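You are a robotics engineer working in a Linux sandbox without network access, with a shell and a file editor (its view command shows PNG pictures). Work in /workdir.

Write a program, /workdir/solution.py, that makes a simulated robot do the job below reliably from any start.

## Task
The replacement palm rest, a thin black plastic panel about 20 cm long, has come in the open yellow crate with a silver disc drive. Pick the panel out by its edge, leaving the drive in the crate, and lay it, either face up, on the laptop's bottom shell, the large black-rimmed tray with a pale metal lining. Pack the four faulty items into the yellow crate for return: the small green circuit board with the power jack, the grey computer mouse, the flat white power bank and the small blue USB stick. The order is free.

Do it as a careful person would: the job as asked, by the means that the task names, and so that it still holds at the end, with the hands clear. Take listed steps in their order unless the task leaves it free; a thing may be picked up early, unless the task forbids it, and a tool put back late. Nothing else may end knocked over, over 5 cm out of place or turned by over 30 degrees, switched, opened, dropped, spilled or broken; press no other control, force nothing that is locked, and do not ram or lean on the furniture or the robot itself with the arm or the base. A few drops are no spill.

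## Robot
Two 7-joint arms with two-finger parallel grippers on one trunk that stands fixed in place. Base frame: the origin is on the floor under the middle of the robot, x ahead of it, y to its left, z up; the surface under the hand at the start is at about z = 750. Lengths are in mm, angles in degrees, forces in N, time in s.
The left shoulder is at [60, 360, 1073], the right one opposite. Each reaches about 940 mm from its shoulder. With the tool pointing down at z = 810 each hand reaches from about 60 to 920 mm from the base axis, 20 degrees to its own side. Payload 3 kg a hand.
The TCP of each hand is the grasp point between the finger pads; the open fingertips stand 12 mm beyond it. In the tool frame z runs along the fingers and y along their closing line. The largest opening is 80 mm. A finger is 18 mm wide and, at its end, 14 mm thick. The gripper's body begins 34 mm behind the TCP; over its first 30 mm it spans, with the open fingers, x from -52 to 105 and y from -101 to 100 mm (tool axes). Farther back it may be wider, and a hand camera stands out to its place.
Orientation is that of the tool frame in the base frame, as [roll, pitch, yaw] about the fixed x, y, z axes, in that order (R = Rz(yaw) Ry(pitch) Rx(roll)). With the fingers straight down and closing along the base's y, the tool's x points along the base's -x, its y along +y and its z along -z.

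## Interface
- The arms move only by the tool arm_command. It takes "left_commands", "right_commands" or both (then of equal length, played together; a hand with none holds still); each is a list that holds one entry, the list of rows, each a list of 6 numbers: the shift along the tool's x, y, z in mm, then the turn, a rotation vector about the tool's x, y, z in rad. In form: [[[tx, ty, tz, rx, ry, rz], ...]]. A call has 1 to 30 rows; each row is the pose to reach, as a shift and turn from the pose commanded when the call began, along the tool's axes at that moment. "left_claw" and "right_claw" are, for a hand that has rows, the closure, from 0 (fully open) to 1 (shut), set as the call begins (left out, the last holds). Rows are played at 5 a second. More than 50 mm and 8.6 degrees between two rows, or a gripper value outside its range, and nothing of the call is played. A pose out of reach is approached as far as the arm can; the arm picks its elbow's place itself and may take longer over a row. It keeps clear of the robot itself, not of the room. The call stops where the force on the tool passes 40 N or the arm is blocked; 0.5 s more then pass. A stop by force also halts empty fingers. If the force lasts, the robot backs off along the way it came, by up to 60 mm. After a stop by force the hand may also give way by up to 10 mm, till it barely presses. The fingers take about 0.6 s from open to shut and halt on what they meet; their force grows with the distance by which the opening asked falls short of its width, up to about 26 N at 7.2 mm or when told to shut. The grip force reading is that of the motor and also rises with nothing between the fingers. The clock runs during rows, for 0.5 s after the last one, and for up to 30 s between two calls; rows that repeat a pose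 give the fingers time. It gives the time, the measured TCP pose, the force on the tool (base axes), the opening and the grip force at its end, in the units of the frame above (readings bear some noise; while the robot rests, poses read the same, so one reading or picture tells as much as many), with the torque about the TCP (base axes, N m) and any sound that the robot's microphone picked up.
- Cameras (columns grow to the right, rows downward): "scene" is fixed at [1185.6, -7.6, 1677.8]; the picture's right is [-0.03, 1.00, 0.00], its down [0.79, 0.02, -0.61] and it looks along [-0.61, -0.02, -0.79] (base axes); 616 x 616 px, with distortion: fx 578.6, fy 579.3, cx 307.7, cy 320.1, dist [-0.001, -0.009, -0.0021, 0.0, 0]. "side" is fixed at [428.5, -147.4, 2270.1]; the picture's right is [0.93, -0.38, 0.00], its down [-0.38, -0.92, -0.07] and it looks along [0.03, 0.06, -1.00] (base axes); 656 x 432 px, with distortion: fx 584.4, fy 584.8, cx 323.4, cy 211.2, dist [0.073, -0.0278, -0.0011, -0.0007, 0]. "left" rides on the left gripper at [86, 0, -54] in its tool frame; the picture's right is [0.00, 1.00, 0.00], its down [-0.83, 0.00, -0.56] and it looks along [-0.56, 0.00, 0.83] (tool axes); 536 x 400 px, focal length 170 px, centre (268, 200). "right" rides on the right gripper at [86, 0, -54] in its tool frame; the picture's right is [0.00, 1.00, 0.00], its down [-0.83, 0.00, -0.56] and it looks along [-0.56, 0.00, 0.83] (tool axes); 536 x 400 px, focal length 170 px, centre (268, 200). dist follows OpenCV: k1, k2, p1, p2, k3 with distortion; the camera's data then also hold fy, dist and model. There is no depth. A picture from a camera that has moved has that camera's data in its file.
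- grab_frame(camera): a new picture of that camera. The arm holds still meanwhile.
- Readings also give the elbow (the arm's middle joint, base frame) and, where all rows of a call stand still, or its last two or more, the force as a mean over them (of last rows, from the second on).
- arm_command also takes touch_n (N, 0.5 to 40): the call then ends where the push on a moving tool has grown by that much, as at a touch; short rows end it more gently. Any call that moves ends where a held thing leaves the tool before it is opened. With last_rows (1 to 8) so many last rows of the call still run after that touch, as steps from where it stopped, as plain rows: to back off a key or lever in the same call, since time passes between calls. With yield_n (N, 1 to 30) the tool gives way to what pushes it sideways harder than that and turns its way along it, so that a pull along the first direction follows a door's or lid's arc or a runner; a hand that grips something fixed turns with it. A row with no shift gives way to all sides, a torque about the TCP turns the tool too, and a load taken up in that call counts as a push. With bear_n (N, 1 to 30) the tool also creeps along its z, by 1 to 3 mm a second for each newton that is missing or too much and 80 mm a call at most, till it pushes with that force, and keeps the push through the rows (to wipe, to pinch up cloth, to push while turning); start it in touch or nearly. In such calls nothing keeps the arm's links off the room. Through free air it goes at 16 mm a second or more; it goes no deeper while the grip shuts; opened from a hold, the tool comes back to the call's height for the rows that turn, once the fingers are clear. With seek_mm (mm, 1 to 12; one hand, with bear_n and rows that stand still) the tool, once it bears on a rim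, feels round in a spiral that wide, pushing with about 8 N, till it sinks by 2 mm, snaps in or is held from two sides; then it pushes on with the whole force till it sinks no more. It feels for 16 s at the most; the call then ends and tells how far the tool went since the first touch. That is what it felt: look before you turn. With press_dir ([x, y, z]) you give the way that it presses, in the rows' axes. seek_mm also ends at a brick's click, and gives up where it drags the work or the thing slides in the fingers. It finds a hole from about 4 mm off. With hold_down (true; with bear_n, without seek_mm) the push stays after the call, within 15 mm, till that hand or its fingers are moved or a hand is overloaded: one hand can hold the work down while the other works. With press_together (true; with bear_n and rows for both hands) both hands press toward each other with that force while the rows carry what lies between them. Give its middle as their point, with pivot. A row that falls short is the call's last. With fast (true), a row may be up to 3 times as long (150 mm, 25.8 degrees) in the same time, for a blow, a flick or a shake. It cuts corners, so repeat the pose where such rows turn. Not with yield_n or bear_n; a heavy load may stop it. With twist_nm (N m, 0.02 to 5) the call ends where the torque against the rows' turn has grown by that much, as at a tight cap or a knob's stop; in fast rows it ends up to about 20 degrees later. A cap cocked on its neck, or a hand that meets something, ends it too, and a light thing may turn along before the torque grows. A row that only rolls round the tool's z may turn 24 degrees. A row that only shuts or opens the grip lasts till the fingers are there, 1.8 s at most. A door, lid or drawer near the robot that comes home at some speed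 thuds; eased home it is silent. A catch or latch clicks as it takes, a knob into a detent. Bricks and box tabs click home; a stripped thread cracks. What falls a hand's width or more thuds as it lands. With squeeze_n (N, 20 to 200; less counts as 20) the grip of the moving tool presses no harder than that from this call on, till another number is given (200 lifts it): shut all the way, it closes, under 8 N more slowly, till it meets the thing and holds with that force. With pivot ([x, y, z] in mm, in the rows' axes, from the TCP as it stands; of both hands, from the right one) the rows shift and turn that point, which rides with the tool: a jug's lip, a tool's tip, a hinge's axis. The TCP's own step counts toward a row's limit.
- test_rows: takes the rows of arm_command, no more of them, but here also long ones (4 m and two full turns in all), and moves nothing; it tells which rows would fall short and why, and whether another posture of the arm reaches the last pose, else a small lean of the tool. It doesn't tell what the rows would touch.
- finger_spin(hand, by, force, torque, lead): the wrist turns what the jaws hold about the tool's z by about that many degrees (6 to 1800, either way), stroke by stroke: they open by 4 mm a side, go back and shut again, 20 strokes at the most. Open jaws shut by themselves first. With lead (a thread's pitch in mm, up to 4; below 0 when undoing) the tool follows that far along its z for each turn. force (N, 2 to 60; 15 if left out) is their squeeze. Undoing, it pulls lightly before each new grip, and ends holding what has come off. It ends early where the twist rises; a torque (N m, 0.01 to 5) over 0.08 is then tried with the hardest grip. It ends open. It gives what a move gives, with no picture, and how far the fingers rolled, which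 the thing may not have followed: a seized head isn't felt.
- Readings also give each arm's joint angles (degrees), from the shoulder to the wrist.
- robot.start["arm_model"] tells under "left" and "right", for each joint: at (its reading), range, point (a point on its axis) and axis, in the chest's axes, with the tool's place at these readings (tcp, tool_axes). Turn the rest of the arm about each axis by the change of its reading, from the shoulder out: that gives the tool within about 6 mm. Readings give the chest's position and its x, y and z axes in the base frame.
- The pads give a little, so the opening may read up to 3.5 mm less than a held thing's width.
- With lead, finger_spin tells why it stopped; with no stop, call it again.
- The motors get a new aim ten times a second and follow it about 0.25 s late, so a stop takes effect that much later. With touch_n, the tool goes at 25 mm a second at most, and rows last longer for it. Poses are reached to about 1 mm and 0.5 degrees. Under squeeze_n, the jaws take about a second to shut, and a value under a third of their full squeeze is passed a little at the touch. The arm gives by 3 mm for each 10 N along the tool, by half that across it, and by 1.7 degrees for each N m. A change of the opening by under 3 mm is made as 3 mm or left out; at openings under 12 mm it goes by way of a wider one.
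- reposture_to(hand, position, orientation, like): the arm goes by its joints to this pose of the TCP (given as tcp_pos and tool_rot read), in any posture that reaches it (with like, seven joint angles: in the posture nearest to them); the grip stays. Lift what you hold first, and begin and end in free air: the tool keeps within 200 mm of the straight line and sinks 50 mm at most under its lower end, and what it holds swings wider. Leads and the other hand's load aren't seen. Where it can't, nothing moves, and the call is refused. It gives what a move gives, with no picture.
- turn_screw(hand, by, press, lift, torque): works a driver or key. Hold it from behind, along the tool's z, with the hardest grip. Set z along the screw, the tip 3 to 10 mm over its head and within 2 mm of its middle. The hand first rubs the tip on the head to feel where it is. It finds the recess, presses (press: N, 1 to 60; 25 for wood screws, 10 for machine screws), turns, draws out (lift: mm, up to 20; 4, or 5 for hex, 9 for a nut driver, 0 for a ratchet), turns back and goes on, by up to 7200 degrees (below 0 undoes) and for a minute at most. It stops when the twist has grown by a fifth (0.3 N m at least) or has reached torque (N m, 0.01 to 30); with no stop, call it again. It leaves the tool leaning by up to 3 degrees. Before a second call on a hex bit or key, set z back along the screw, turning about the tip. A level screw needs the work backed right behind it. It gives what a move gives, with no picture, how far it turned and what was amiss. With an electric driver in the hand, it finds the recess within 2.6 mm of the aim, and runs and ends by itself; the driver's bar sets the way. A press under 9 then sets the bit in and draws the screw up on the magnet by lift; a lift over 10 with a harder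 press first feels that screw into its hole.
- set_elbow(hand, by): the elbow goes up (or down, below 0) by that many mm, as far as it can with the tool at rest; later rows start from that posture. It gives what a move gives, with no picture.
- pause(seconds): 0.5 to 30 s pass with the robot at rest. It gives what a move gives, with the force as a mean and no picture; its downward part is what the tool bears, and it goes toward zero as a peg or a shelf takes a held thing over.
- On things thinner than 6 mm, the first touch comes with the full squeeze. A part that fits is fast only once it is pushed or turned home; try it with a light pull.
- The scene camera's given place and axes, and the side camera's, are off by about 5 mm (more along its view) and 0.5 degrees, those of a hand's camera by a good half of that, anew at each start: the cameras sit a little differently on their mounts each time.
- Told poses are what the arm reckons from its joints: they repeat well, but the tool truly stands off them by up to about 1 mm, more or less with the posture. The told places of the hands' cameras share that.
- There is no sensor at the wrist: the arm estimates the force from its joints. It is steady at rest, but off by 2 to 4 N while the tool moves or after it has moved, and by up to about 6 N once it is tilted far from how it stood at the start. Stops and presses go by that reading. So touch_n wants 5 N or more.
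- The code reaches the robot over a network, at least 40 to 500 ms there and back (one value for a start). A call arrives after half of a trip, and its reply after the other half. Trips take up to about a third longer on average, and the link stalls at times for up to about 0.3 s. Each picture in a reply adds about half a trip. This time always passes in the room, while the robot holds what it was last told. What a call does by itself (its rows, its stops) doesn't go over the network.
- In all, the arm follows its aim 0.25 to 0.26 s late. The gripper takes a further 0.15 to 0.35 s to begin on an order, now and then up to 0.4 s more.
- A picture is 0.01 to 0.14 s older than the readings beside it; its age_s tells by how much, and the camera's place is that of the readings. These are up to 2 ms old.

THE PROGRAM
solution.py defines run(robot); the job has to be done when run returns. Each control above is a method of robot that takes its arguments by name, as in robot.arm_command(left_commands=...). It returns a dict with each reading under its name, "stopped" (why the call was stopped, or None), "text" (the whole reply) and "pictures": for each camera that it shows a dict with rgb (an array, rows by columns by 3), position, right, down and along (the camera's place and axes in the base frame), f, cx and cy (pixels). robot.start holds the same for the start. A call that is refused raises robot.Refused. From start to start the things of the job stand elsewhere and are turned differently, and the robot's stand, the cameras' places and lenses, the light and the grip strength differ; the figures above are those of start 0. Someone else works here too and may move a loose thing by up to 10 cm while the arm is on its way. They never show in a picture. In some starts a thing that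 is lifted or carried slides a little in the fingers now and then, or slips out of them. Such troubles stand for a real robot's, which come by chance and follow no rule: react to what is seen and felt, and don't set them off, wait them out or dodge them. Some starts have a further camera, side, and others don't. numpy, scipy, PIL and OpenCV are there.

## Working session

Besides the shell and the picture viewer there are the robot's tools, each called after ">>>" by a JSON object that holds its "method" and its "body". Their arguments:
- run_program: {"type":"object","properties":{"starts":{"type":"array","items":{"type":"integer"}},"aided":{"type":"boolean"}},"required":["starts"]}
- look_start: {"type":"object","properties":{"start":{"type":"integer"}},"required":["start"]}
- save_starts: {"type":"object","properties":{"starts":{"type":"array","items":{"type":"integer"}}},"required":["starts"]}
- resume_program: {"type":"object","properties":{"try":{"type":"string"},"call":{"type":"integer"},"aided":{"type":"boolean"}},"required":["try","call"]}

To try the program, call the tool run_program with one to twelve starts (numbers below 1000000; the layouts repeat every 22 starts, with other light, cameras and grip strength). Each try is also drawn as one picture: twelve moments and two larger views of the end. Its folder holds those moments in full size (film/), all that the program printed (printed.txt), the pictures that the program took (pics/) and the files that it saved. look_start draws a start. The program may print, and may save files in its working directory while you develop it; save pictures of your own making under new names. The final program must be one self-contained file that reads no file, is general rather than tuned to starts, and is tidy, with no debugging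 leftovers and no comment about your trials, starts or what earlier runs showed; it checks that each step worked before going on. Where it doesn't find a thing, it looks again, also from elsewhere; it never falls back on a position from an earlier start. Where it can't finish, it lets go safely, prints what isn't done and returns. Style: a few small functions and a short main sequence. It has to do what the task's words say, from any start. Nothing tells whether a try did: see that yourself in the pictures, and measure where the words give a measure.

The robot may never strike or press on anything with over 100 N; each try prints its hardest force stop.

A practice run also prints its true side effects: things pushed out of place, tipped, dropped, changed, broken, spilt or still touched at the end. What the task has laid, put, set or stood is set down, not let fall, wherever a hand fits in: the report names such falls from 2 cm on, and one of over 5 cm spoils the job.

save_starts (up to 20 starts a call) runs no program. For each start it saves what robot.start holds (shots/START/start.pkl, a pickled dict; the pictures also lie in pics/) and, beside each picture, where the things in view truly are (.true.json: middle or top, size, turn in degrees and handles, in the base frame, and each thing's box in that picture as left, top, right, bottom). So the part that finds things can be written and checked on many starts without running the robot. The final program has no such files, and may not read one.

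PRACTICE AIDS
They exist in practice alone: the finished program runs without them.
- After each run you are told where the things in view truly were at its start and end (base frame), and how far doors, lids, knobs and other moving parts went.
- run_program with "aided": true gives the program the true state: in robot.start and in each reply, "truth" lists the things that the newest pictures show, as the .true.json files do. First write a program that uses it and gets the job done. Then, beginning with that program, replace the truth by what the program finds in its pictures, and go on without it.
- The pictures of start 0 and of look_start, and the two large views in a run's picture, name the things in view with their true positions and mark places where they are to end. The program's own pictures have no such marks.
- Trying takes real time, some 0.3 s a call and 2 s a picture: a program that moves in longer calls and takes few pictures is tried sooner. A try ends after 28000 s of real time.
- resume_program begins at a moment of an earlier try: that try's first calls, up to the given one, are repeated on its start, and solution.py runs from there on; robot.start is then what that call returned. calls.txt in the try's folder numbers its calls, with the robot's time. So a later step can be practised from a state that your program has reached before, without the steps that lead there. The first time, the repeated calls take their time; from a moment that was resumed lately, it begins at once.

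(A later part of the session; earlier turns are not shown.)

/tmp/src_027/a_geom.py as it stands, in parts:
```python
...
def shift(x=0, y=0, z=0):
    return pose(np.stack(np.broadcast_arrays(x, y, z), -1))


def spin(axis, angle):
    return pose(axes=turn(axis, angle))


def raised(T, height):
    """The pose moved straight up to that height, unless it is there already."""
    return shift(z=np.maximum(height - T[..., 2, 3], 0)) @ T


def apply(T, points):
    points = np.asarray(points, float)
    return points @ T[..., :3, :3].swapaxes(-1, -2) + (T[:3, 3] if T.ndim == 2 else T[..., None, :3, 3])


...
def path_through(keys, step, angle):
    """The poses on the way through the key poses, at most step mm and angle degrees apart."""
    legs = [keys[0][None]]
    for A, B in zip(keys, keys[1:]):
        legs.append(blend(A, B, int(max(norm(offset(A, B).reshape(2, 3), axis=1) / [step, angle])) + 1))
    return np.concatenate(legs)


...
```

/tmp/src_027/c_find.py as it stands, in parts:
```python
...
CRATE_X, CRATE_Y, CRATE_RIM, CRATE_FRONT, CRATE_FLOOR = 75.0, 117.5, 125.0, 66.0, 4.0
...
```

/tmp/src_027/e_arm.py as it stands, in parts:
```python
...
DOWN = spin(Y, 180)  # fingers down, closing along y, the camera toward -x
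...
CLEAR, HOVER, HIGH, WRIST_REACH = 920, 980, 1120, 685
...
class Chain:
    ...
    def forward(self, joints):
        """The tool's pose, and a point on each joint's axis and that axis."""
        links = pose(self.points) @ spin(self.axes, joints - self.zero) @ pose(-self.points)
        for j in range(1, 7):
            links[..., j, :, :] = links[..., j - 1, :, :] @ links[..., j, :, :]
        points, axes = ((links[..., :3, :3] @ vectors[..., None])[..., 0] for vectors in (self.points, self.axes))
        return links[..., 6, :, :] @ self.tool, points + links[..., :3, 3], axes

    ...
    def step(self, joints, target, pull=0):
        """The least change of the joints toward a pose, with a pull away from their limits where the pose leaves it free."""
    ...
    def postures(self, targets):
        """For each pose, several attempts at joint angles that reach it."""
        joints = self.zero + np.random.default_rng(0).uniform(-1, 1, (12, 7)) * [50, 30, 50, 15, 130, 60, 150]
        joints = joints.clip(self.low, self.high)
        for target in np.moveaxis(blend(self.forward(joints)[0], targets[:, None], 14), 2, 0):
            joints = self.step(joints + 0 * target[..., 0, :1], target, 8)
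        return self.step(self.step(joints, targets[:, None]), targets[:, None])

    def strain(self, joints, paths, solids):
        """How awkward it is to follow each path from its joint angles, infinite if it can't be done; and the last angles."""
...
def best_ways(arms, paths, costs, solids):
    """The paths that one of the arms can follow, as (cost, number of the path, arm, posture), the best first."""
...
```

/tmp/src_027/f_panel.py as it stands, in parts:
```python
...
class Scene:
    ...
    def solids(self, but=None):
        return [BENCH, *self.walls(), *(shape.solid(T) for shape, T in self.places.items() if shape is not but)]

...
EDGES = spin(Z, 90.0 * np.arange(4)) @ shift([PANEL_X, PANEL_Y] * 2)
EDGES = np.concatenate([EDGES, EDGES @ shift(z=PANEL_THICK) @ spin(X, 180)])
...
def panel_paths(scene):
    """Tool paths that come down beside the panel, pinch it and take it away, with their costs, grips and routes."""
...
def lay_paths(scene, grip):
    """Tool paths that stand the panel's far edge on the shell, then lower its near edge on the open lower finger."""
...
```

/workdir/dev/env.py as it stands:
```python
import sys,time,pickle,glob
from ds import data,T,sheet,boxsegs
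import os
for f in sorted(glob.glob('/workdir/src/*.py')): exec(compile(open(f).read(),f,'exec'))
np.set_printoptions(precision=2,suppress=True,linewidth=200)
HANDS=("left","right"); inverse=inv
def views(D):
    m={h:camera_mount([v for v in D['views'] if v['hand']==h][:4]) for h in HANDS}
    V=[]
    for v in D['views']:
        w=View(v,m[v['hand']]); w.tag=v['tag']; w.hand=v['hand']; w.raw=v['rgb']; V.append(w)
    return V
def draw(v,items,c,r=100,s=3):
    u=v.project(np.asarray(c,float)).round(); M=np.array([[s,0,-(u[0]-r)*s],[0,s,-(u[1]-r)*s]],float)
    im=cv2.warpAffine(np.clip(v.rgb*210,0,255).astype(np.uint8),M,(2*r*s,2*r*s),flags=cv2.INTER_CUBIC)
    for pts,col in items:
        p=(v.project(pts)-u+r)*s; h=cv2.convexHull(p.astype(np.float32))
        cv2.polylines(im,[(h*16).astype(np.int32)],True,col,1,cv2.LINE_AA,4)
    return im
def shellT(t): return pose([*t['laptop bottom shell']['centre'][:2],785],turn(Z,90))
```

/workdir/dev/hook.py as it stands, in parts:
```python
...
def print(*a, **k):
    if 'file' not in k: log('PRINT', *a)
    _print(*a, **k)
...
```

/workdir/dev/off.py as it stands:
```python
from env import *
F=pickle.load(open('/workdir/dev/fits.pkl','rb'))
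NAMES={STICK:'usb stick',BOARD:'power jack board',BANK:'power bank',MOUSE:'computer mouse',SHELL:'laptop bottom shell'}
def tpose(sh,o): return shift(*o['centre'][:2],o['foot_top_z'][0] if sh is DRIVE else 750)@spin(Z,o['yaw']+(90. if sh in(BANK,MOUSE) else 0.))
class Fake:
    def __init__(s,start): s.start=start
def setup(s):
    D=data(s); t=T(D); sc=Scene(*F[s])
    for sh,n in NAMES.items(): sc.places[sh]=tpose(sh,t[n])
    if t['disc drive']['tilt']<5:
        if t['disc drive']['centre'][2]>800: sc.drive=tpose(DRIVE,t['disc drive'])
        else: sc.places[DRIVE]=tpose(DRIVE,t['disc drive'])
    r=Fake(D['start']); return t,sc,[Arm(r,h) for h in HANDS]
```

```bash
cd /workdir/dev; cat > t25.py <<'E'
from off import *
s=int(sys.argv[1]); t,sc,arms=setup(s); paths,costs,plans=panel_paths(sc)
W=best_ways(arms,paths,costs,sc.solids()); c,n,arm,q=W[int(sys.argv[2])]; g=plans[n][0]; print(arm.name,g.round(1))
lp,lc=lay_paths(sc,g); far=(EDGES[:4,:3,0]@g[:3,2]).argmax()
for p,c,k in zip(lp,lc,itertools.product((far,far+4),(0,90,180,270),(0,-40,40),(30,40))):
    if k[2]: continue
    ch=arm.chain; Q=ch.postures(p[:1])[0]; ok=abs(ch.forward(Q)[0]-p[0]).max((1,2))<1
    o='%s c %.0f start ok %d'%(k[1:]+(int(k[0]),),c,ok.sum())
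    if ok.any():
        j=Q[ok]; tr=[]
        for T_ in p: j=ch.step(ch.step(j,T_),T_); tr.append(j)
        tr=np.stack(tr,1); tools,pts,_=ch.forward(tr); err=abs(tools-p)[...,:3,:].max((2,3))
        m=np.minimum(tr-ch.low-[0,0,0,15,0,42,0],ch.high-tr); b=(m.min((1,2))-err.max(1)).argmax()
        o+=' margin %.0f at step,joint %s err %.0f at %d'%(m[b].min(),np.array(np.unravel_index(m[b].argmin(),m[b].shape)),err[b].max(),err[b].argmax())+' strain %.0f'%ch.strain(Q[ok],np.array([p]*ok.sum()),sc.solids())[0].min()
    print(o,p[10,:3,3].round(),p[10,:3,2].round(1),p[10,:3,0].round(1))
E
python t25.py 63 0; python t25.py 58 1
```

```text
right [[ 0.   0.  -1.  77.5]
 [-1.   0.   0.   0. ]
 [ 0.   1.   0.   4.5]
 [ 0.   0.   0.   1. ]]
(0, 0, 30, 2) c inf start ok 0 [881. -26. 859.] [ 0.   0.9 -0.5] [-1.  0.  0.]
(0, 0, 40, 2) c 3 start ok 0 [881.  -9. 882.] [ 0.   0.8 -0.6] [-1.  0.  0.]
(90, 0, 30, 2) c 2 start ok 0 [940.  33. 859.] [-0.9  0.  -0.5] [-0. -1.  0.]
(90, 0, 40, 2) c 5 start ok 0 [923.  33. 882.] [-0.8  0.  -0.6] [-0. -1.  0.]
(180, 0, 30, 2) c inf start ok 0 [881.  92. 859.] [-0.  -0.9 -0.5] [ 1. -0.  0.]
(180, 0, 40, 2) c 3 start ok 0 [881.  75. 882.] [-0.  -0.8 -0.6] [ 1. -0.  0.]
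(270, 0, 30, 2) c inf start ok 9 margin 4 at step,joint [22  6] err 0 at 15 strain inf [822.  33. 859.] [ 0.9 -0.  -0.5] [0. 1. 0.]
(270, 0, 40, 2) c inf start ok 10 margin 4 at step,joint [21  6] err 0 at 15 strain inf [839.  33. 882.] [ 0.8 -0.  -0.6] [0. 1. 0.]
(0, 0, 30, 6) c inf start ok 0 [881. -26. 859.] [ 0.   0.9 -0.5] [ 1. -0. -0.]
(0, 0, 40, 6) c 3 start ok 0 [881.  -9. 882.] [ 0.   0.8 -0.6] [ 1. -0. -0.]
(90, 0, 30, 6) c 2 start ok 0 [940.  33. 859.] [-0.9  0.  -0.5] [ 0.  1. -0.]
(90, 0, 40, 6) c 5 start ok 0 [923.  33. 882.] [-0.8  0.  -0.6] [ 0.  1. -0.]
(180, 0, 30, 6) c inf start ok 0 [881.  92. 859.] [-0.  -0.9 -0.5] [-1.  0. -0.]
(180, 0, 40, 6) c 3 start ok 0 [881.  75. 882.] [-0.  -0.8 -0.6] [-1.  0. -0.]
(270, 0, 30, 6) c inf start ok 11 margin 23 at step,joint [12  5] err 0 at 15 strain 10 [822.  33. 859.] [ 0.9 -0.  -0.5] [-0. -1. -0.]
(270, 0, 40, 6) c inf start ok 12 margin 23 at step,joint [14  1] err 0 at 15 strain 10 [839.  33. 882.] [ 0.8 -0.  -0.6] [-0. -1. -0.]
left [[-0.9 -0.  -0.5 45. ]
 [ 0.5 -0.  -0.9 90.3]
 [ 0.  -1.   0.   4.5]
 [ 0.   0.   0.   1. ]]
(0, 0, 30, 3) c 7 start ok 7 margin 7 at step,joint [0 3] err 111 at 23 strain inf [736. -35. 872.] [ 0.5  0.8 -0.4] [ 0.9 -0.4  0.3]
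(0, 0, 40, 3) c 3 start ok 7 margin 6 at step,joint [15  3] err 131 at 23 strain inf [736. -16. 899.] [ 0.5  0.7 -0.6] [ 0.9 -0.4  0.3]
(90, 0, 30, 3) c 2 start ok 0 [849. -12. 872.] [-0.8  0.5 -0.4] [0.4 0.9 0.3]
(90, 0, 40, 3) c 5 start ok 0 [830. -12. 899.] [-0.7  0.5 -0.6] [0.4 0.9 0.3]
(180, 0, 30, 3) c 7 start ok 0 [826. 101. 872.] [-0.5 -0.8 -0.4] [-0.9  0.4  0.3]
(180, 0, 40, 3) c 3 start ok 0 [826.  82. 899.] [-0.5 -0.7 -0.6] [-0.9  0.4  0.3]
(270, 0, 30, 3) c 2 start ok 4 margin -42 at step,joint [22  5] err 22 at 23 strain inf [713.  78. 872.] [ 0.8 -0.5 -0.4] [-0.4 -0.9  0.3]
(270, 0, 40, 3) c 5 start ok 9 margin -33 at step,joint [0 5] err 0 at 13 strain inf [732.  78. 899.] [ 0.7 -0.5 -0.6] [-0.4 -0.9  0.3]
(0, 0, 30, 7) c 7 start ok 0 [826. -35. 872.] [-0.5  0.8 -0.4] [-0.9 -0.4  0.2]
(0, 0, 40, 7) c 3 start ok 0 [826. -16. 899.] [-0.5  0.7 -0.6] [-0.9 -0.4  0.3]
(90, 0, 30, 7) c 2 start ok 0 [849.  78. 872.] [-0.8 -0.5 -0.4] [ 0.4 -0.9  0.2]
(90, 0, 40, 7) c 5 start ok 0 [830.  78. 899.] [-0.7 -0.5 -0.6] [ 0.4 -0.9  0.3]
(180, 0, 30, 7) c 7 start ok 10 margin 0 at step,joint [0 6] err 1 at 23 strain inf [736. 101. 872.] [ 0.5 -0.8 -0.4] [0.9 0.4 0.2]
(180, 0, 40, 7) c 3 start ok 10 margin 0 at step,joint [1 6] err 1 at 10 strain inf [736.  82. 899.] [ 0.5 -0.7 -0.6] [0.9 0.4 0.3]
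(270, 0, 30, 7) c inf start ok 11 margin 36 at step,joint [16  1] err 0 at 16 strain 4 [713. -12. 872.] [ 0.8  0.5 -0.4] [-0.4  0.9  0.2]
(270, 0, 40, 7) c inf start ok 10 margin 36 at step,joint [16  5] err 0 at 16 strain 3 [732. -12. 899.] [ 0.7  0.5 -0.6] [-0.4  0.9  0.3]
```

```bash
cd /workdir/dev; cat > t26.py <<'E'
from off import *
for s in (59,60,63):
  t,sc,arms=setup(s); x,y,_=apply(inv(sc.crate),t['disc drive']['centre'])
  wall = sc.crate @ shift(np.sign(x) * CRATE_X, y) @ spin(Z, 180 * (x > 0))
  for pitch in (-20,-10):
    start, end = (wall @ shift(-out, 0, 7) @ DOWN @ spin(Y, pitch) @ shift(z=-12) for out in (135, 68))
    p=path_through([raised(start, HOVER + 50), start, end], 30, 8)
    for arm in arms:
        ch=arm.chain; Q=ch.postures(p[:1])[0]; ok=abs(ch.forward(Q)[0]-p[0]).max((1,2))<1
        o='%d %s %d start ok %d'%(s%22,arm.name,pitch,ok.sum())
        if ok.any():
            j=Q[ok]; tr=[]
            for T_ in p: j=ch.step(ch.step(j,T_),T_); tr.append(j)
            tr=np.stack(tr,1); tools,pts,_=ch.forward(tr); err=abs(tools-p)[...,:3,:].max((2,3))
            m=np.minimum(tr-ch.low-[0,0,0,15,0,42,0],ch.high-tr); b=(m.min((1,2))-err.max(1)).argmax()
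            o+=' margin %.0f at step,joint %s err %.0f at %d'%(m[b].min(),np.array(np.unravel_index(m[b].argmin(),m[b].shape)),err[b].max(),err[b].argmax())+' strain %.0f'%ch.strain(Q[ok],np.array([p]*ok.sum()),sc.solids())[0].min()
        print(o,start[:3,3].round(),start[:3,2].round(2),tr[b,-1].round())
print(ch.low,ch.high)
E
python t26.py
```

```text
15 left -20 start ok 12 margin 22 at step,joint [11  5] err 0 at 5 strain 31 [ 224. -108.  768.] [ 0.34 -0.01 -0.94] [-43. -63. 122. 128.  74.  31.  26.]
15 right -20 start ok 9 margin 0 at step,joint [4 3] err 0 at 7 strain inf [ 224. -108.  768.] [ 0.34 -0.01 -0.94] [-32. -60. 121. 157. 109.  31.  -8.]
15 left -10 start ok 12 margin 27 at step,joint [9 5] err 0 at 4 strain 25 [ 226. -108.  769.] [ 0.17 -0.   -0.98] [-49. -57. 122. 127.  72.  38.  21.]
15 right -10 start ok 9 margin 3 at step,joint [4 3] err 0 at 7 strain inf [ 226. -108.  769.] [ 0.17 -0.   -0.98] [-44. -47. 120. 156.  98.  30. -12.]
16 left -20 start ok 12 margin 24 at step,joint [12  5] err 0 at 1 strain 29 [290. -72. 768.] [ 0.33  0.08 -0.94] [-50. -64. 120. 130.  73.  33.  31.]
16 right -20 start ok 10 margin 0 at step,joint [7 6] err 0 at 9 strain inf [290. -72. 768.] [ 0.33  0.08 -0.94] [  11.   25.   26.  144. -107.   19.  119.]
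16 left -10 start ok 11 margin 28 at step,joint [9 5] err 0 at 1 strain 12 [292. -71. 769.] [ 0.17  0.04 -0.98] [-57. -57. 122. 129.  72.  38.  26.]
16 right -10 start ok 10 margin 0 at step,joint [7 5] err 1 at 7 strain inf [292. -71. 769.] [ 0.17  0.04 -0.98] [ 18.  24.  18. 145. -77.  11.  96.]
19 left -20 start ok 9 margin 2 at step,joint [9 6] err 0 at 4 strain inf [382. -14. 768.] [ 0.34 -0.05 -0.94] [ 31.  33.   9. 126. -77.  15. 103.]
19 right -20 start ok 9 margin 0 at step,joint [9 6] err 0 at 6 strain inf [382. -14. 768.] [ 0.34 -0.05 -0.94] [ 54.  29. -15. 134. -58.   9. 107.]
19 left -10 start ok 9 margin 17 at step,joint [9 5] err 2 at 4 strain 11 [384. -14. 769.] [ 0.17 -0.03 -0.98] [  4.  40.  37. 125. -68.  29.  86.]
19 right -10 start ok 10 margin 11 at step,joint [9 6] err 0 at 4 strain 12 [384. -14. 769.] [ 0.17 -0.03 -0.98] [ 13.  32.  23. 131. -59.  22.  97.]
[-164.  -99. -164.    6. -164.  -33. -209.] [164.  99. 164. 174. 164. 179. 119.]
```

```bash
cd /workdir/dev; cat > t26.py <<'E'
from off import *
for s in (59,60,63):
  t,sc,arms=setup(s); d=t['disc drive']; x,y,z=apply(inv(sc.crate),d['centre']); print(s%22,x,y,z,d['tilt'],'foot',abs(x)-CRATE_X+64*np.cos(np.radians(d['tilt']))+6.5*np.sin(np.radians(d['tilt'])))
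E
python t26.py; cd ..; for r in 028_start81 028_start82; do dev/lg $r | grep -e 'disc drive' -e "'drive'" -e PRINT -e 'best_ways (48'| head -12; done; dev/lg 028_start78 | sed -n '/take_panel\|TRAY/,+0p;/INHAND palm/,+6p' | head -30
```

```text
15 129.4830182986159 -79.08316373183885 59.0 62 foot 90.26835767049592
16 -143.01634701589802 -32.83775327088493 54.0 52 foot 112.54075133518384
19 -117.65234149803337 -21.576864604668273 61.000000000000114 67 foot 73.64241526878774
 31.1 58 #18 find_shape ('drive', ([ 333.7, -362. , 750. , -93.1]), 0.3, ([309, -109, 809], 179, 62), 'pic', 6)
 87.7 136 #40 find_shape ('drive', ([ 313.2, -108.4, 817. , -0. ]), 0.51, ([309, -109, 809], 179, 62), 'pic', 14)
 114.9 167 #47 truth moved disc drive [309, -109, 809] -> [326, -109, 813] 179.0 72
 114.9 167 #47 truth moved disc drive eject button [314, -177, 821] -> [329, -177, 825] None None
 182.4 250 #73 find_shape ('drive', ([ 338.7, -109. , 820.5, -0.4]), 0.45, ([326, -109, 813], 179, 72), 'pic', 22)
 214.1 294 #81 truth moved disc drive [326, -109, 813] -> [333, -109, 811] 178.0 66
 214.1 294 #81 truth moved disc drive eject button [329, -177, 825] -> [336, -177, 823] None None
 214.1 294 #81 best_ways (48, 9, ((5.9), 3, 'left', False))
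 258.1 346 #101 find_shape ('drive', ([450.8, -85.3, 754. , -10.9]), 0.04, ([333, -109, 811], 178, 66), 'pic', 27)
 258.1 347 #101 find_shape ('drive', ([449. , -85.4, 770. , -9.9]), 0.06, ([333, -109, 811], 178, 66), 'pic', 27)
 258.1 347 #101 find_shape ('drive', ([450. , -85.5, 790. , -97.9]), 0.07, ([333, -109, 811], 178, 66), 'pic', 27)
 258.1 347 #101 see_packed ('drive', False)
 33.8 49 #18 find_shape ('drive', ([257.9, 200.4, 750. , 89.2]), 0.29, ([359, -56, 804], -167, 52), 'pic', 6)
 92.2 118 #40 find_shape ('drive', ([376.4, -51.7, 798.1, 13.2]), 0.54, ([359, -56, 804], -167, 52), 'pic', 14)
 117.9 149 #48 truth moved disc drive [359, -56, 804] -> [374, -52, 810] -167.0 62
 119.5 151 #49 truth moved disc drive [374, -52, 810] -> [378, -52, 811] -167.0 65
 121.0 153 #50 truth moved disc drive [378, -52, 811] -> [381, -52, 811] -167.0 66
 122.7 155 #51 truth moved disc drive [381, -52, 811] -> [389, -49, 813] -167.0 72
 190.6 241 #77 find_shape ('drive', ([396.3, -47.1, 811.8, 12.9]), 0.63, ([389, -49, 813], -167, 72), 'pic', 22)
 221.3 278 #85 truth moved disc drive [389, -49, 813] -> [395, -48, 811] -167.0 66
 221.3 279 #85 best_ways (48, 7, ((6.7), 3, 'left', False))
 278.7 349 #108 find_shape ('drive', ([ 509. , -95.2, 754. , -178.7]), 0.02, ([395, -48, 811], -167, 66), 'pic', 27)
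 278.7 349 #108 find_shape ('drive', ([508.4, -98. , 770. , 92.3]), 0.04, ([395, -48, 811], -167, 66), 'pic', 27)
 278.7 349 #108 find_shape ('drive', ([ 477. , -102.5, 790. , 11.3]), 0.05, ([395, -48, 811], -167, 66), 'pic', 27)
 97.4 147 #46 INHAND palm rest [-1.5 2.7 91.1] tilt 62
 102.7 156 #47 truth moved disc drive [414, -54, 816] -> [413, -47, 810] -175.0 51
 102.7 156 #47 arm r 23 [ 420.7 -6.7 1089.8] [170. 0. 5.] w 8.8 F [1.1, 1.3, -2.1] q [ 45 -4 2 120 -7 71 -135] 
 102.7 156 #47 take_panel (([ 0. , 90.3]), ([-0., -1.]))
 102.7 156 #47 take_panel (([ 0. , 90.3]), ([-0., -1.]))
 102.7 156 #47 best_ways (48, 9, ((15.3), 3, 'right', False))
 103.8 159 #48 arm r 1 [ 420.9 -6.7 1099.4] [170. 0. 5.] w 8.8 F [1, 0.8, -1.6] q [ 45 -5 2 119 -7 73 -136] 
 106.7 166 #49 arm r 11 [ 781.9 -15.3 1100.1] [-130. 0. 0.] w 8.8 F [-0.2, -0.1, -3.1] q [ 17 41 -1 64 53 68 -182] 
```

```bash
cd /workdir; grep -n TRAY runs/028_start78/log.txt; dev/lg 028_start83 | sed -n '/take_panel/,/see_packed/p' | cut -c1-170 | head -50
```

```text
64: 102.7  156 #47       TRAY disc drive tray 0.8
88: 146.2  219 #62       TRAY disc drive tray 1.7
143: 211.7  320 #97       TRAY disc drive tray 6.4
 111.2 161 #44 take_panel (([ 77.5, -90. ]), ([-0.8, 0.6]))
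 111.2 161 #44 best_ways (48, 5, ((18.8), 9, 'right', False))
 112.7 164 #45 arm r 2 [ 476.7 -109.6 1100.5] [167. 39. -72.] w 8.8 F [1.8, 0, -0.2] q [ 28 -4 -11 122 38 81 -107] 
 117.0 172 #46 arm r 18 [ 641.9 -59.7 1101. ] [-123. 25. -148.] w 8.8 F [4.2, 0.1, -1.5] q [ 24 17 20 104 -70 75 54] 
 118.8 175 #47 truth moved palm rest [730, -119, 1050] -> [730, -120, 877] -92.0 140
 118.8 175 #47 arm r 5 [642.2 -60.4 927.5] [-122. 24. -148.] w 8.8 F [3.4, 0.9, -1.5] q [ 26 32 16 106 -79 71 71] 
 121.9 181 #48 truth moved palm rest [730, -120, 877] -> [731, -121, 833] -92.0 141
 121.9 181 #48 arm r 7 [642.1 -59.9 880.3] [-122. 24. -148.] w 8.8 F [3.7, 0.3, 0.4] q [ 28 37 15 104 -82 71 75] row 7 (right hand) TOUCH
 121.9 181 #48 INHAND palm rest [-19.6 0.2 116.1] tilt 141
 122.9 183 #49 arm r 1 [642.1 -59.9 880.1] [-122. 25. -148.] w 8.8 F [3.1, 0.5, 3] q [ 27 37 15 104 -82 70 75] 
 126.7 188 #50 truth moved palm rest [731, -121, 833] -> [733, -106, 815] -92.0 157
 126.7 188 #50 arm r 6 [641.6 -59.8 880.4] [-122. 25. -148.] w 80.1 F [5.5, -0.4, 0.1] q [ 28 37 15 104 -82 70 75] 
 132.3 196 #51 truth moved palm rest [733, -106, 815] -> [737, -74, 794] -105.0 168
 132.3 196 #51 arm r 24 [681.9 -14.3 827.4] [-146. -1. 179.] w 80.1 F [3.1, 1.7, 1.2] q [ 25 66 21 53 -44 90 49] 
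 134.2 198 #52 truth moved palm rest [737, -74, 794] -> [701, -26, 877] -151.0 110
 134.2 198 #52 arm r 5 [ 682.2 -15.5 1001. ] [-145. -0. 179.] w 80.1 F [3.9, 1.7, 2.3] q [ 28 55 20 47 -42 104 42] 
 134.2 198 #52 best_ways (25, 20, ((6.7), 6, 'right', False))
 136.2 201 #53 truth moved palm rest [701, -26, 877] -> [695, -42, 879] -77.0 98
 136.2 201 #53 arm r 6 [ 664.9 -62.4 1002.7] [-180. -10. 180.] w 80.1 F [1.8, -0.2, 1] q [ -2 37 37 82 -17 77 36] 
 136.2 202 #54 find_flat_panel (([907., -8., 750., 0.]), 0.06, ([695, -42, 879], -75, 98), 'pic', 13)
 136.2 202 #54 PRINT Setback: the panel is not seen lying well on the shell
 136.2 202 #54 best_ways (25, 20, ((6.4), 6.4, 'right', False))
 138.1 204 #55 arm r 1 [ 663.9 -63.7 1002.3] [-180. -10. -180.] w 80.1 F [2.1, 0.8, 1.9] q [ -3 36 37 83 -17 76 35] 
 138.1 206 #56 find_flat_panel (([865., -35., 750., 69.]), 0.06, ([694, -42, 879], -74, 98), 'pic', 14)
 138.1 206 #56 best_ways (25, 24, ((0.6), 0.5, 'right', False))
 139.9 208 #57 truth moved palm rest [694, -42, 879] -> [649, -51, 862] -56.0 124
 139.9 208 #57 arm r 1 [ 664.2 -63.9 1010.6] [-180. -10. -180.] w 80.1 F [1.5, 0.9, -0.9] q [ -3 36 37 82 -16 77 35] 
 141.3 209 #58 truth moved palm rest [649, -51, 862] -> [599, -59, 784] -43.0 167
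 141.3 209 #58 arm r 3 [ 657.1 -149.1 1010.7] [ 180. -20. -180.] w 80.1 F [1, 1.2, 1] q [-11 36 38 82 -12 88 28] 
 141.3 211 #59 find_flat_panel (([615., -29., 750., 138.]), 0.38, ([599, -59, 784], -43, 167), 'pic', 15)
 141.3 211 #59 best_ways (25, 22, ((1.1), 0.5, 'left', False))
 144.6 213 #60 arm r 7 [ 605. -164.8 1240.4] [-180. -20. 180.] w 80.1 F [2.9, 1.8, -0.7] q [ -9 25 39 63 -6 115 27] 
 148.2 217 #61 arm r 14 [ 330.6 -570.8 1239.4] [ 180. -0. -180.] w 80.1 F [2.7, 0.5, 1.2] q [-38 -38 0 129 0 89 -38] 
 152.9 221 #62 arm l 20 [ 590.4 -29.9 1008.9] [180. -20. 180.] w 80.1 F [1.1, 0.9, 0.6] q [10 38 32 77 -7 86 41] 
 152.9 222 #63 find_flat_panel (([622., -34., 750., 138.]), 0.39, ([599, -59, 784], -43, 167), 'pic', 16)
 152.9 222 #63 best_ways (25, 22, ((1.0), 0.5, 'right', False))
 156.0 225 #64 arm l 7 [ 534.1 5.8 1239.9] [-180. -20. 180.] w 80.1 F [0.9, 0.5, 0.4] q [ 9 24 34 63 0 112 42] 
 160.3 229 #65 arm l 18 [ 330.9 570. 1243.1] [180. 0. 180.] w 80.1 F [-0.4, -1.3, 0.1] q [-22 -39 -11 129 -7 90 -30] 
 164.5 233 #66 arm r 16 [ 327.8 -46.4 1073.5] [-180. -10. 170.] w 80.1 F [1.5, -0.4, -0.8] q [-27 -48 60 135 45 87 21] 
 164.5 234 #67 best_ways (25, 24, ((5.2), 0.5, 'right', False))
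 165.9 235 #68 arm r 1 [ 328. -46.8 1081. ] [-180. -10. 170.] w 80.1 F [2.7, 0.2, 0.8] q [-27 -48 60 135 45 88 21] 
 168.5 238 #69 arm r 9 [ 381.3 -55.5 1081.6] [ 180. -24. -130.] w 80.1 F [2.7, 3.7, 0.4] q [-41 -22 78 118 14 91 -21] 
 168.5 239 #70 best_ways (25, 21, ((2.0), 0.5, 'right', False))
 171.4 242 #71 arm r 8 [ 389.8 -160.2 1078.1] [-180. 0. -85.] w 80.1 F [1.4, 0.8, -0.4] q [-10 -37 37 146 24 66 -84] 
 171.4 243 #72 best_ways (25, 24, ((4.0), 0.5, 'left', False))
 173.7 245 #73 arm r 5 [ 390. -160.1 1239.6] [-180. 0. -85.] w 80.1 F [2.2, 1.2, 1] q [-12 -38 31 124 18 90 -82] 
 177.2 251 #74 arm r 14 [ 331.3 -571. 1242.3] [ 180. -0. -180.] w 80.1 F [2.7, 0.8, 1.1] q [-50 -38 8 129 5 90 -44] 
 181.9 258 #75 arm l 19 [ 324.5 -65.7 1072.6] [ 180. -10. -170.] w 80.1 F [3.1, 0.5, -1.1] q [-22 -19 72 123 28 72 46] 
 181.9 259 #76 best_ways (25, 24, ((4.9), 0.5, 'left', False))
 183.4 260 #77 arm l 1 [ 324.7 -65.5 1081.2] [ 180. -10. -170.] w 80.1 F [1.6, 0, 2.2] q [-21 -20 70 122 28 73 46] 
```

```bash
cd /workdir; dev/lg 028_start78 | grep -e 'disc drive' -e "'drive'" -e PRINT -e see_packed -e pick -e TRAY | cut -c1-150;  sed 's/np.float64//g; s/array//g; s/  */ /g' runs/028_start78/log.txt | awk '$1>204 && $1<222' | cut -c1-170; dev/lg 027_start77 | grep -e 'disc drive' -e "'drive'" | cut -c1-150
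```

```text
 26.7 50 #18 find_shape ('drive', ([ 259.4, -301.7, 750. , -90.4]), 0.37, ([414, -53, 816], -175, 62), 'pic', 6)
 79.7 125 #40 find_shape ('drive', ([416. , -44.9, 812.7, 4.8]), 0.8, ([414, -53, 816], -175, 62), 'pic', 14)
 102.7 156 #47 truth moved disc drive [414, -54, 816] -> [413, -47, 810] -175.0 51
 155.6 235 #70 find_shape ('drive', ([ 427.5, -26.9, 754. , -175.3]), 0.6, ([414, -48, 810], -175, 50), 'pic', 19)
 155.6 236 #70 find_shape ('drive', ([ 426.1, -34. , 770. , -175.3]), 0.6, ([414, -48, 810], -175, 50), 'pic', 19)
 155.6 236 #70 find_shape ('drive', ([ 423.3, -36.3, 790. , -175.3]), 0.58, ([414, -48, 810], -175, 50), 'pic', 19)
 155.6 236 #70 see_packed ('drive', True)
 172.7 259 #77 PRINT Setback: the USB stick has moved
 201.6 306 #94 pick ('left', 18, ([ 3.3, -0.5, -16.9, 24. , 0.3, -178.4]))
 211.7 320 #97 truth moved disc drive [414, -48, 810] -> [414, -68, 760] -175.0 0
 221.3 333 #103 see_packed ('USB stick', True)
 239.0 357 #111 pick ('left', 40, ([ 3.4, -0.6, -16.9, -23.5, -0.1, 178.3]))
 258.9 392 #120 see_packed ('circuit board', True)
 275.7 417 #127 pick ('left', 68, ([ -16.3, -0.3, -17.7, 46.5, 0.1, -173.6]))
 301.2 458 #138 see_packed ('power bank', True)
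 325.7 492 #147 pick ('right', 60, ([ 2.6, -0. , -15.4, 0.2, -12. , 0.2]))
 346.2 520 #157 see_packed ('mouse', True)
 205.4 312 #95 arm l 16 [483.4 -38.7 919.2] [-180. -8. 95.] w 16.9 F [0.9, 0.4, 1.6] q [ 26 21 19 114 -15 53 -31] 
 205.4 313 #96 fit_crate [-0.6 -0.1 0. 0. 0. -0.3] 32.0 [426.2 -72.6 94.5] ([425.0, -73.0, 812.0], 95.0, 0)
 211.7 320 #97 truth moved usb stick [483.0, -30.0, 905.0] -> [482.0, -30.0, 780.0] 94.0 7
 211.7 320 #97 truth moved disc drive [414.0, -48.0, 810.0] -> [414.0, -68.0, 760.0] -175.0 0
 211.7 320 #97 truth moved disc drive tray [409.0, -56.0, 800.0] -> [411.0, -85.0, 759.0] None None
 211.7 320 #97 TRAY disc drive tray 6.4
 211.7 320 #97 arm l 17 [482.7 -39.2 793.3] [-180. -8. 95.] w 16.9 F [0.1, -0.4, 2.7] q [ 29 35 15 114 -22 40 -26] 
 213.7 323 #98 truth moved usb stick [482.0, -30.0, 780.0] -> [500.0, -28.0, 758.0] 92.0 180
 213.7 323 #98 arm l 6 [482.7 -39.1 793.4] [-180. -8. 95.] w 27.0 F [0.3, -0.5, 2.8] q [ 29 35 15 114 -22 40 -26] 
 216.0 326 #99 arm l 8 [482.6 -39.4 918.5] [-180. -8. 95.] w 27.0 F [-0.3, -0.9, 0.9] q [ 26 21 20 115 -15 53 -31] 
 218.6 328 #100 arm l 6 [482.5 -39.4 918.5] [180. -8. 95.] w 80.1 F [-0.1, -0.7, 1.3] q [ 26 21 20 115 -15 53 -30] 
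 218.6 328 #100 best_ways (25, 24, ((0.7), 0.5, 'left', False))
 219.9 330 #101 arm l 3 [482.6 -39.5 989.5] [180. -8. 95.] w 80.1 F [-0.4, -0.5, -0.3] q [ 25 15 21 112 -12 61 -33] 
 221.3 332 #102 arm l 3 [451.7 -83.2 990.2] [180. -26. 95.] w 80.1 F [1.1, -1.2, 1.7] q [ 36 27 21 93 -22 86 -22] 
 221.3 333 #103 find_shape ('USB stick', ([500.1, -34.6, 754. , -88.2]), 0.78, ([500.0, -28.0, 758.0], 92.0, 180), 'pic', 28)
 221.3 333 #103 find_shape ('USB stick', ([496.1, -34. , 754. , 91.8]), 0.6, ([500.0, -28.0, 758.0], 92.0, 180), 'pic', 28)
 221.3 333 #103 find_shape ('USB stick', ([497.1, -34. , 770. , 92.8]), 0.7, ([500.0, -28.0, 758.0], 92.0, 180), 'pic', 28)
 221.3 333 #103 find_shape ('USB stick', ([494.6, -29. , 770. , -88.2]), 0.55, ([500.0, -28.0, 758.0], 92.0, 180), 'pic', 28)
 221.3 333 #103 find_shape ('USB stick', ([493.8, -29.1, 790. , -86.2]), 0.64, ([500.0, -28.0, 758.0], 92.0, 180), 'pic', 28)
 221.3 333 #103 find_shape ('USB stick', ([493.6, -27.3, 790. , -89.2]), 0.62, ([500.0, -28.0, 758.0], 92.0, 180), 'pic', 28)
 221.3 333 #103 see_packed ('USB stick', True)
 221.3 333 #103 best_ways (25, 24, ((0.2), 0.0, 'left', False))
 27.9 47 #18 find_shape ('drive', ([ 287.6, -238.5, 750. , -89.6]), 0.33, ([317, -80, 808], -179, 48), 'pic', 6)
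 213.8 287 #97 find_shape ('drive', ([317.2, -67.3, 801.1, 0.9]), 0.62, ([317, -80, 808], -179, 48), 'pic', 31)
 237.8 316 #104 truth moved disc drive [317, -81, 808] -> [317, -82, 805] -179.0 44
 241.1 322 #105 truth moved disc drive [317, -82, 805] -> [317, -70, 760] 180.0 0
 291.1 387 #127 find_shape ('drive', ([318.6, -69.9, 754. , -0.6]), 0.91, ([317, -70, 760], 180, 0), 'pic', 36)
 291.1 387 #127 find_shape ('drive', ([317.6, -74.9, 770. , -90.6]), 0.72, ([317, -70, 760], 180, 0), 'pic', 36)
 291.1 387 #127 find_shape ('drive', ([309.6, -82. , 790. , 0.4]), 0.58, ([317, -70, 760], 180, 0), 'pic', 36)
 291.1 387 #127 see_packed ('drive', True)
```

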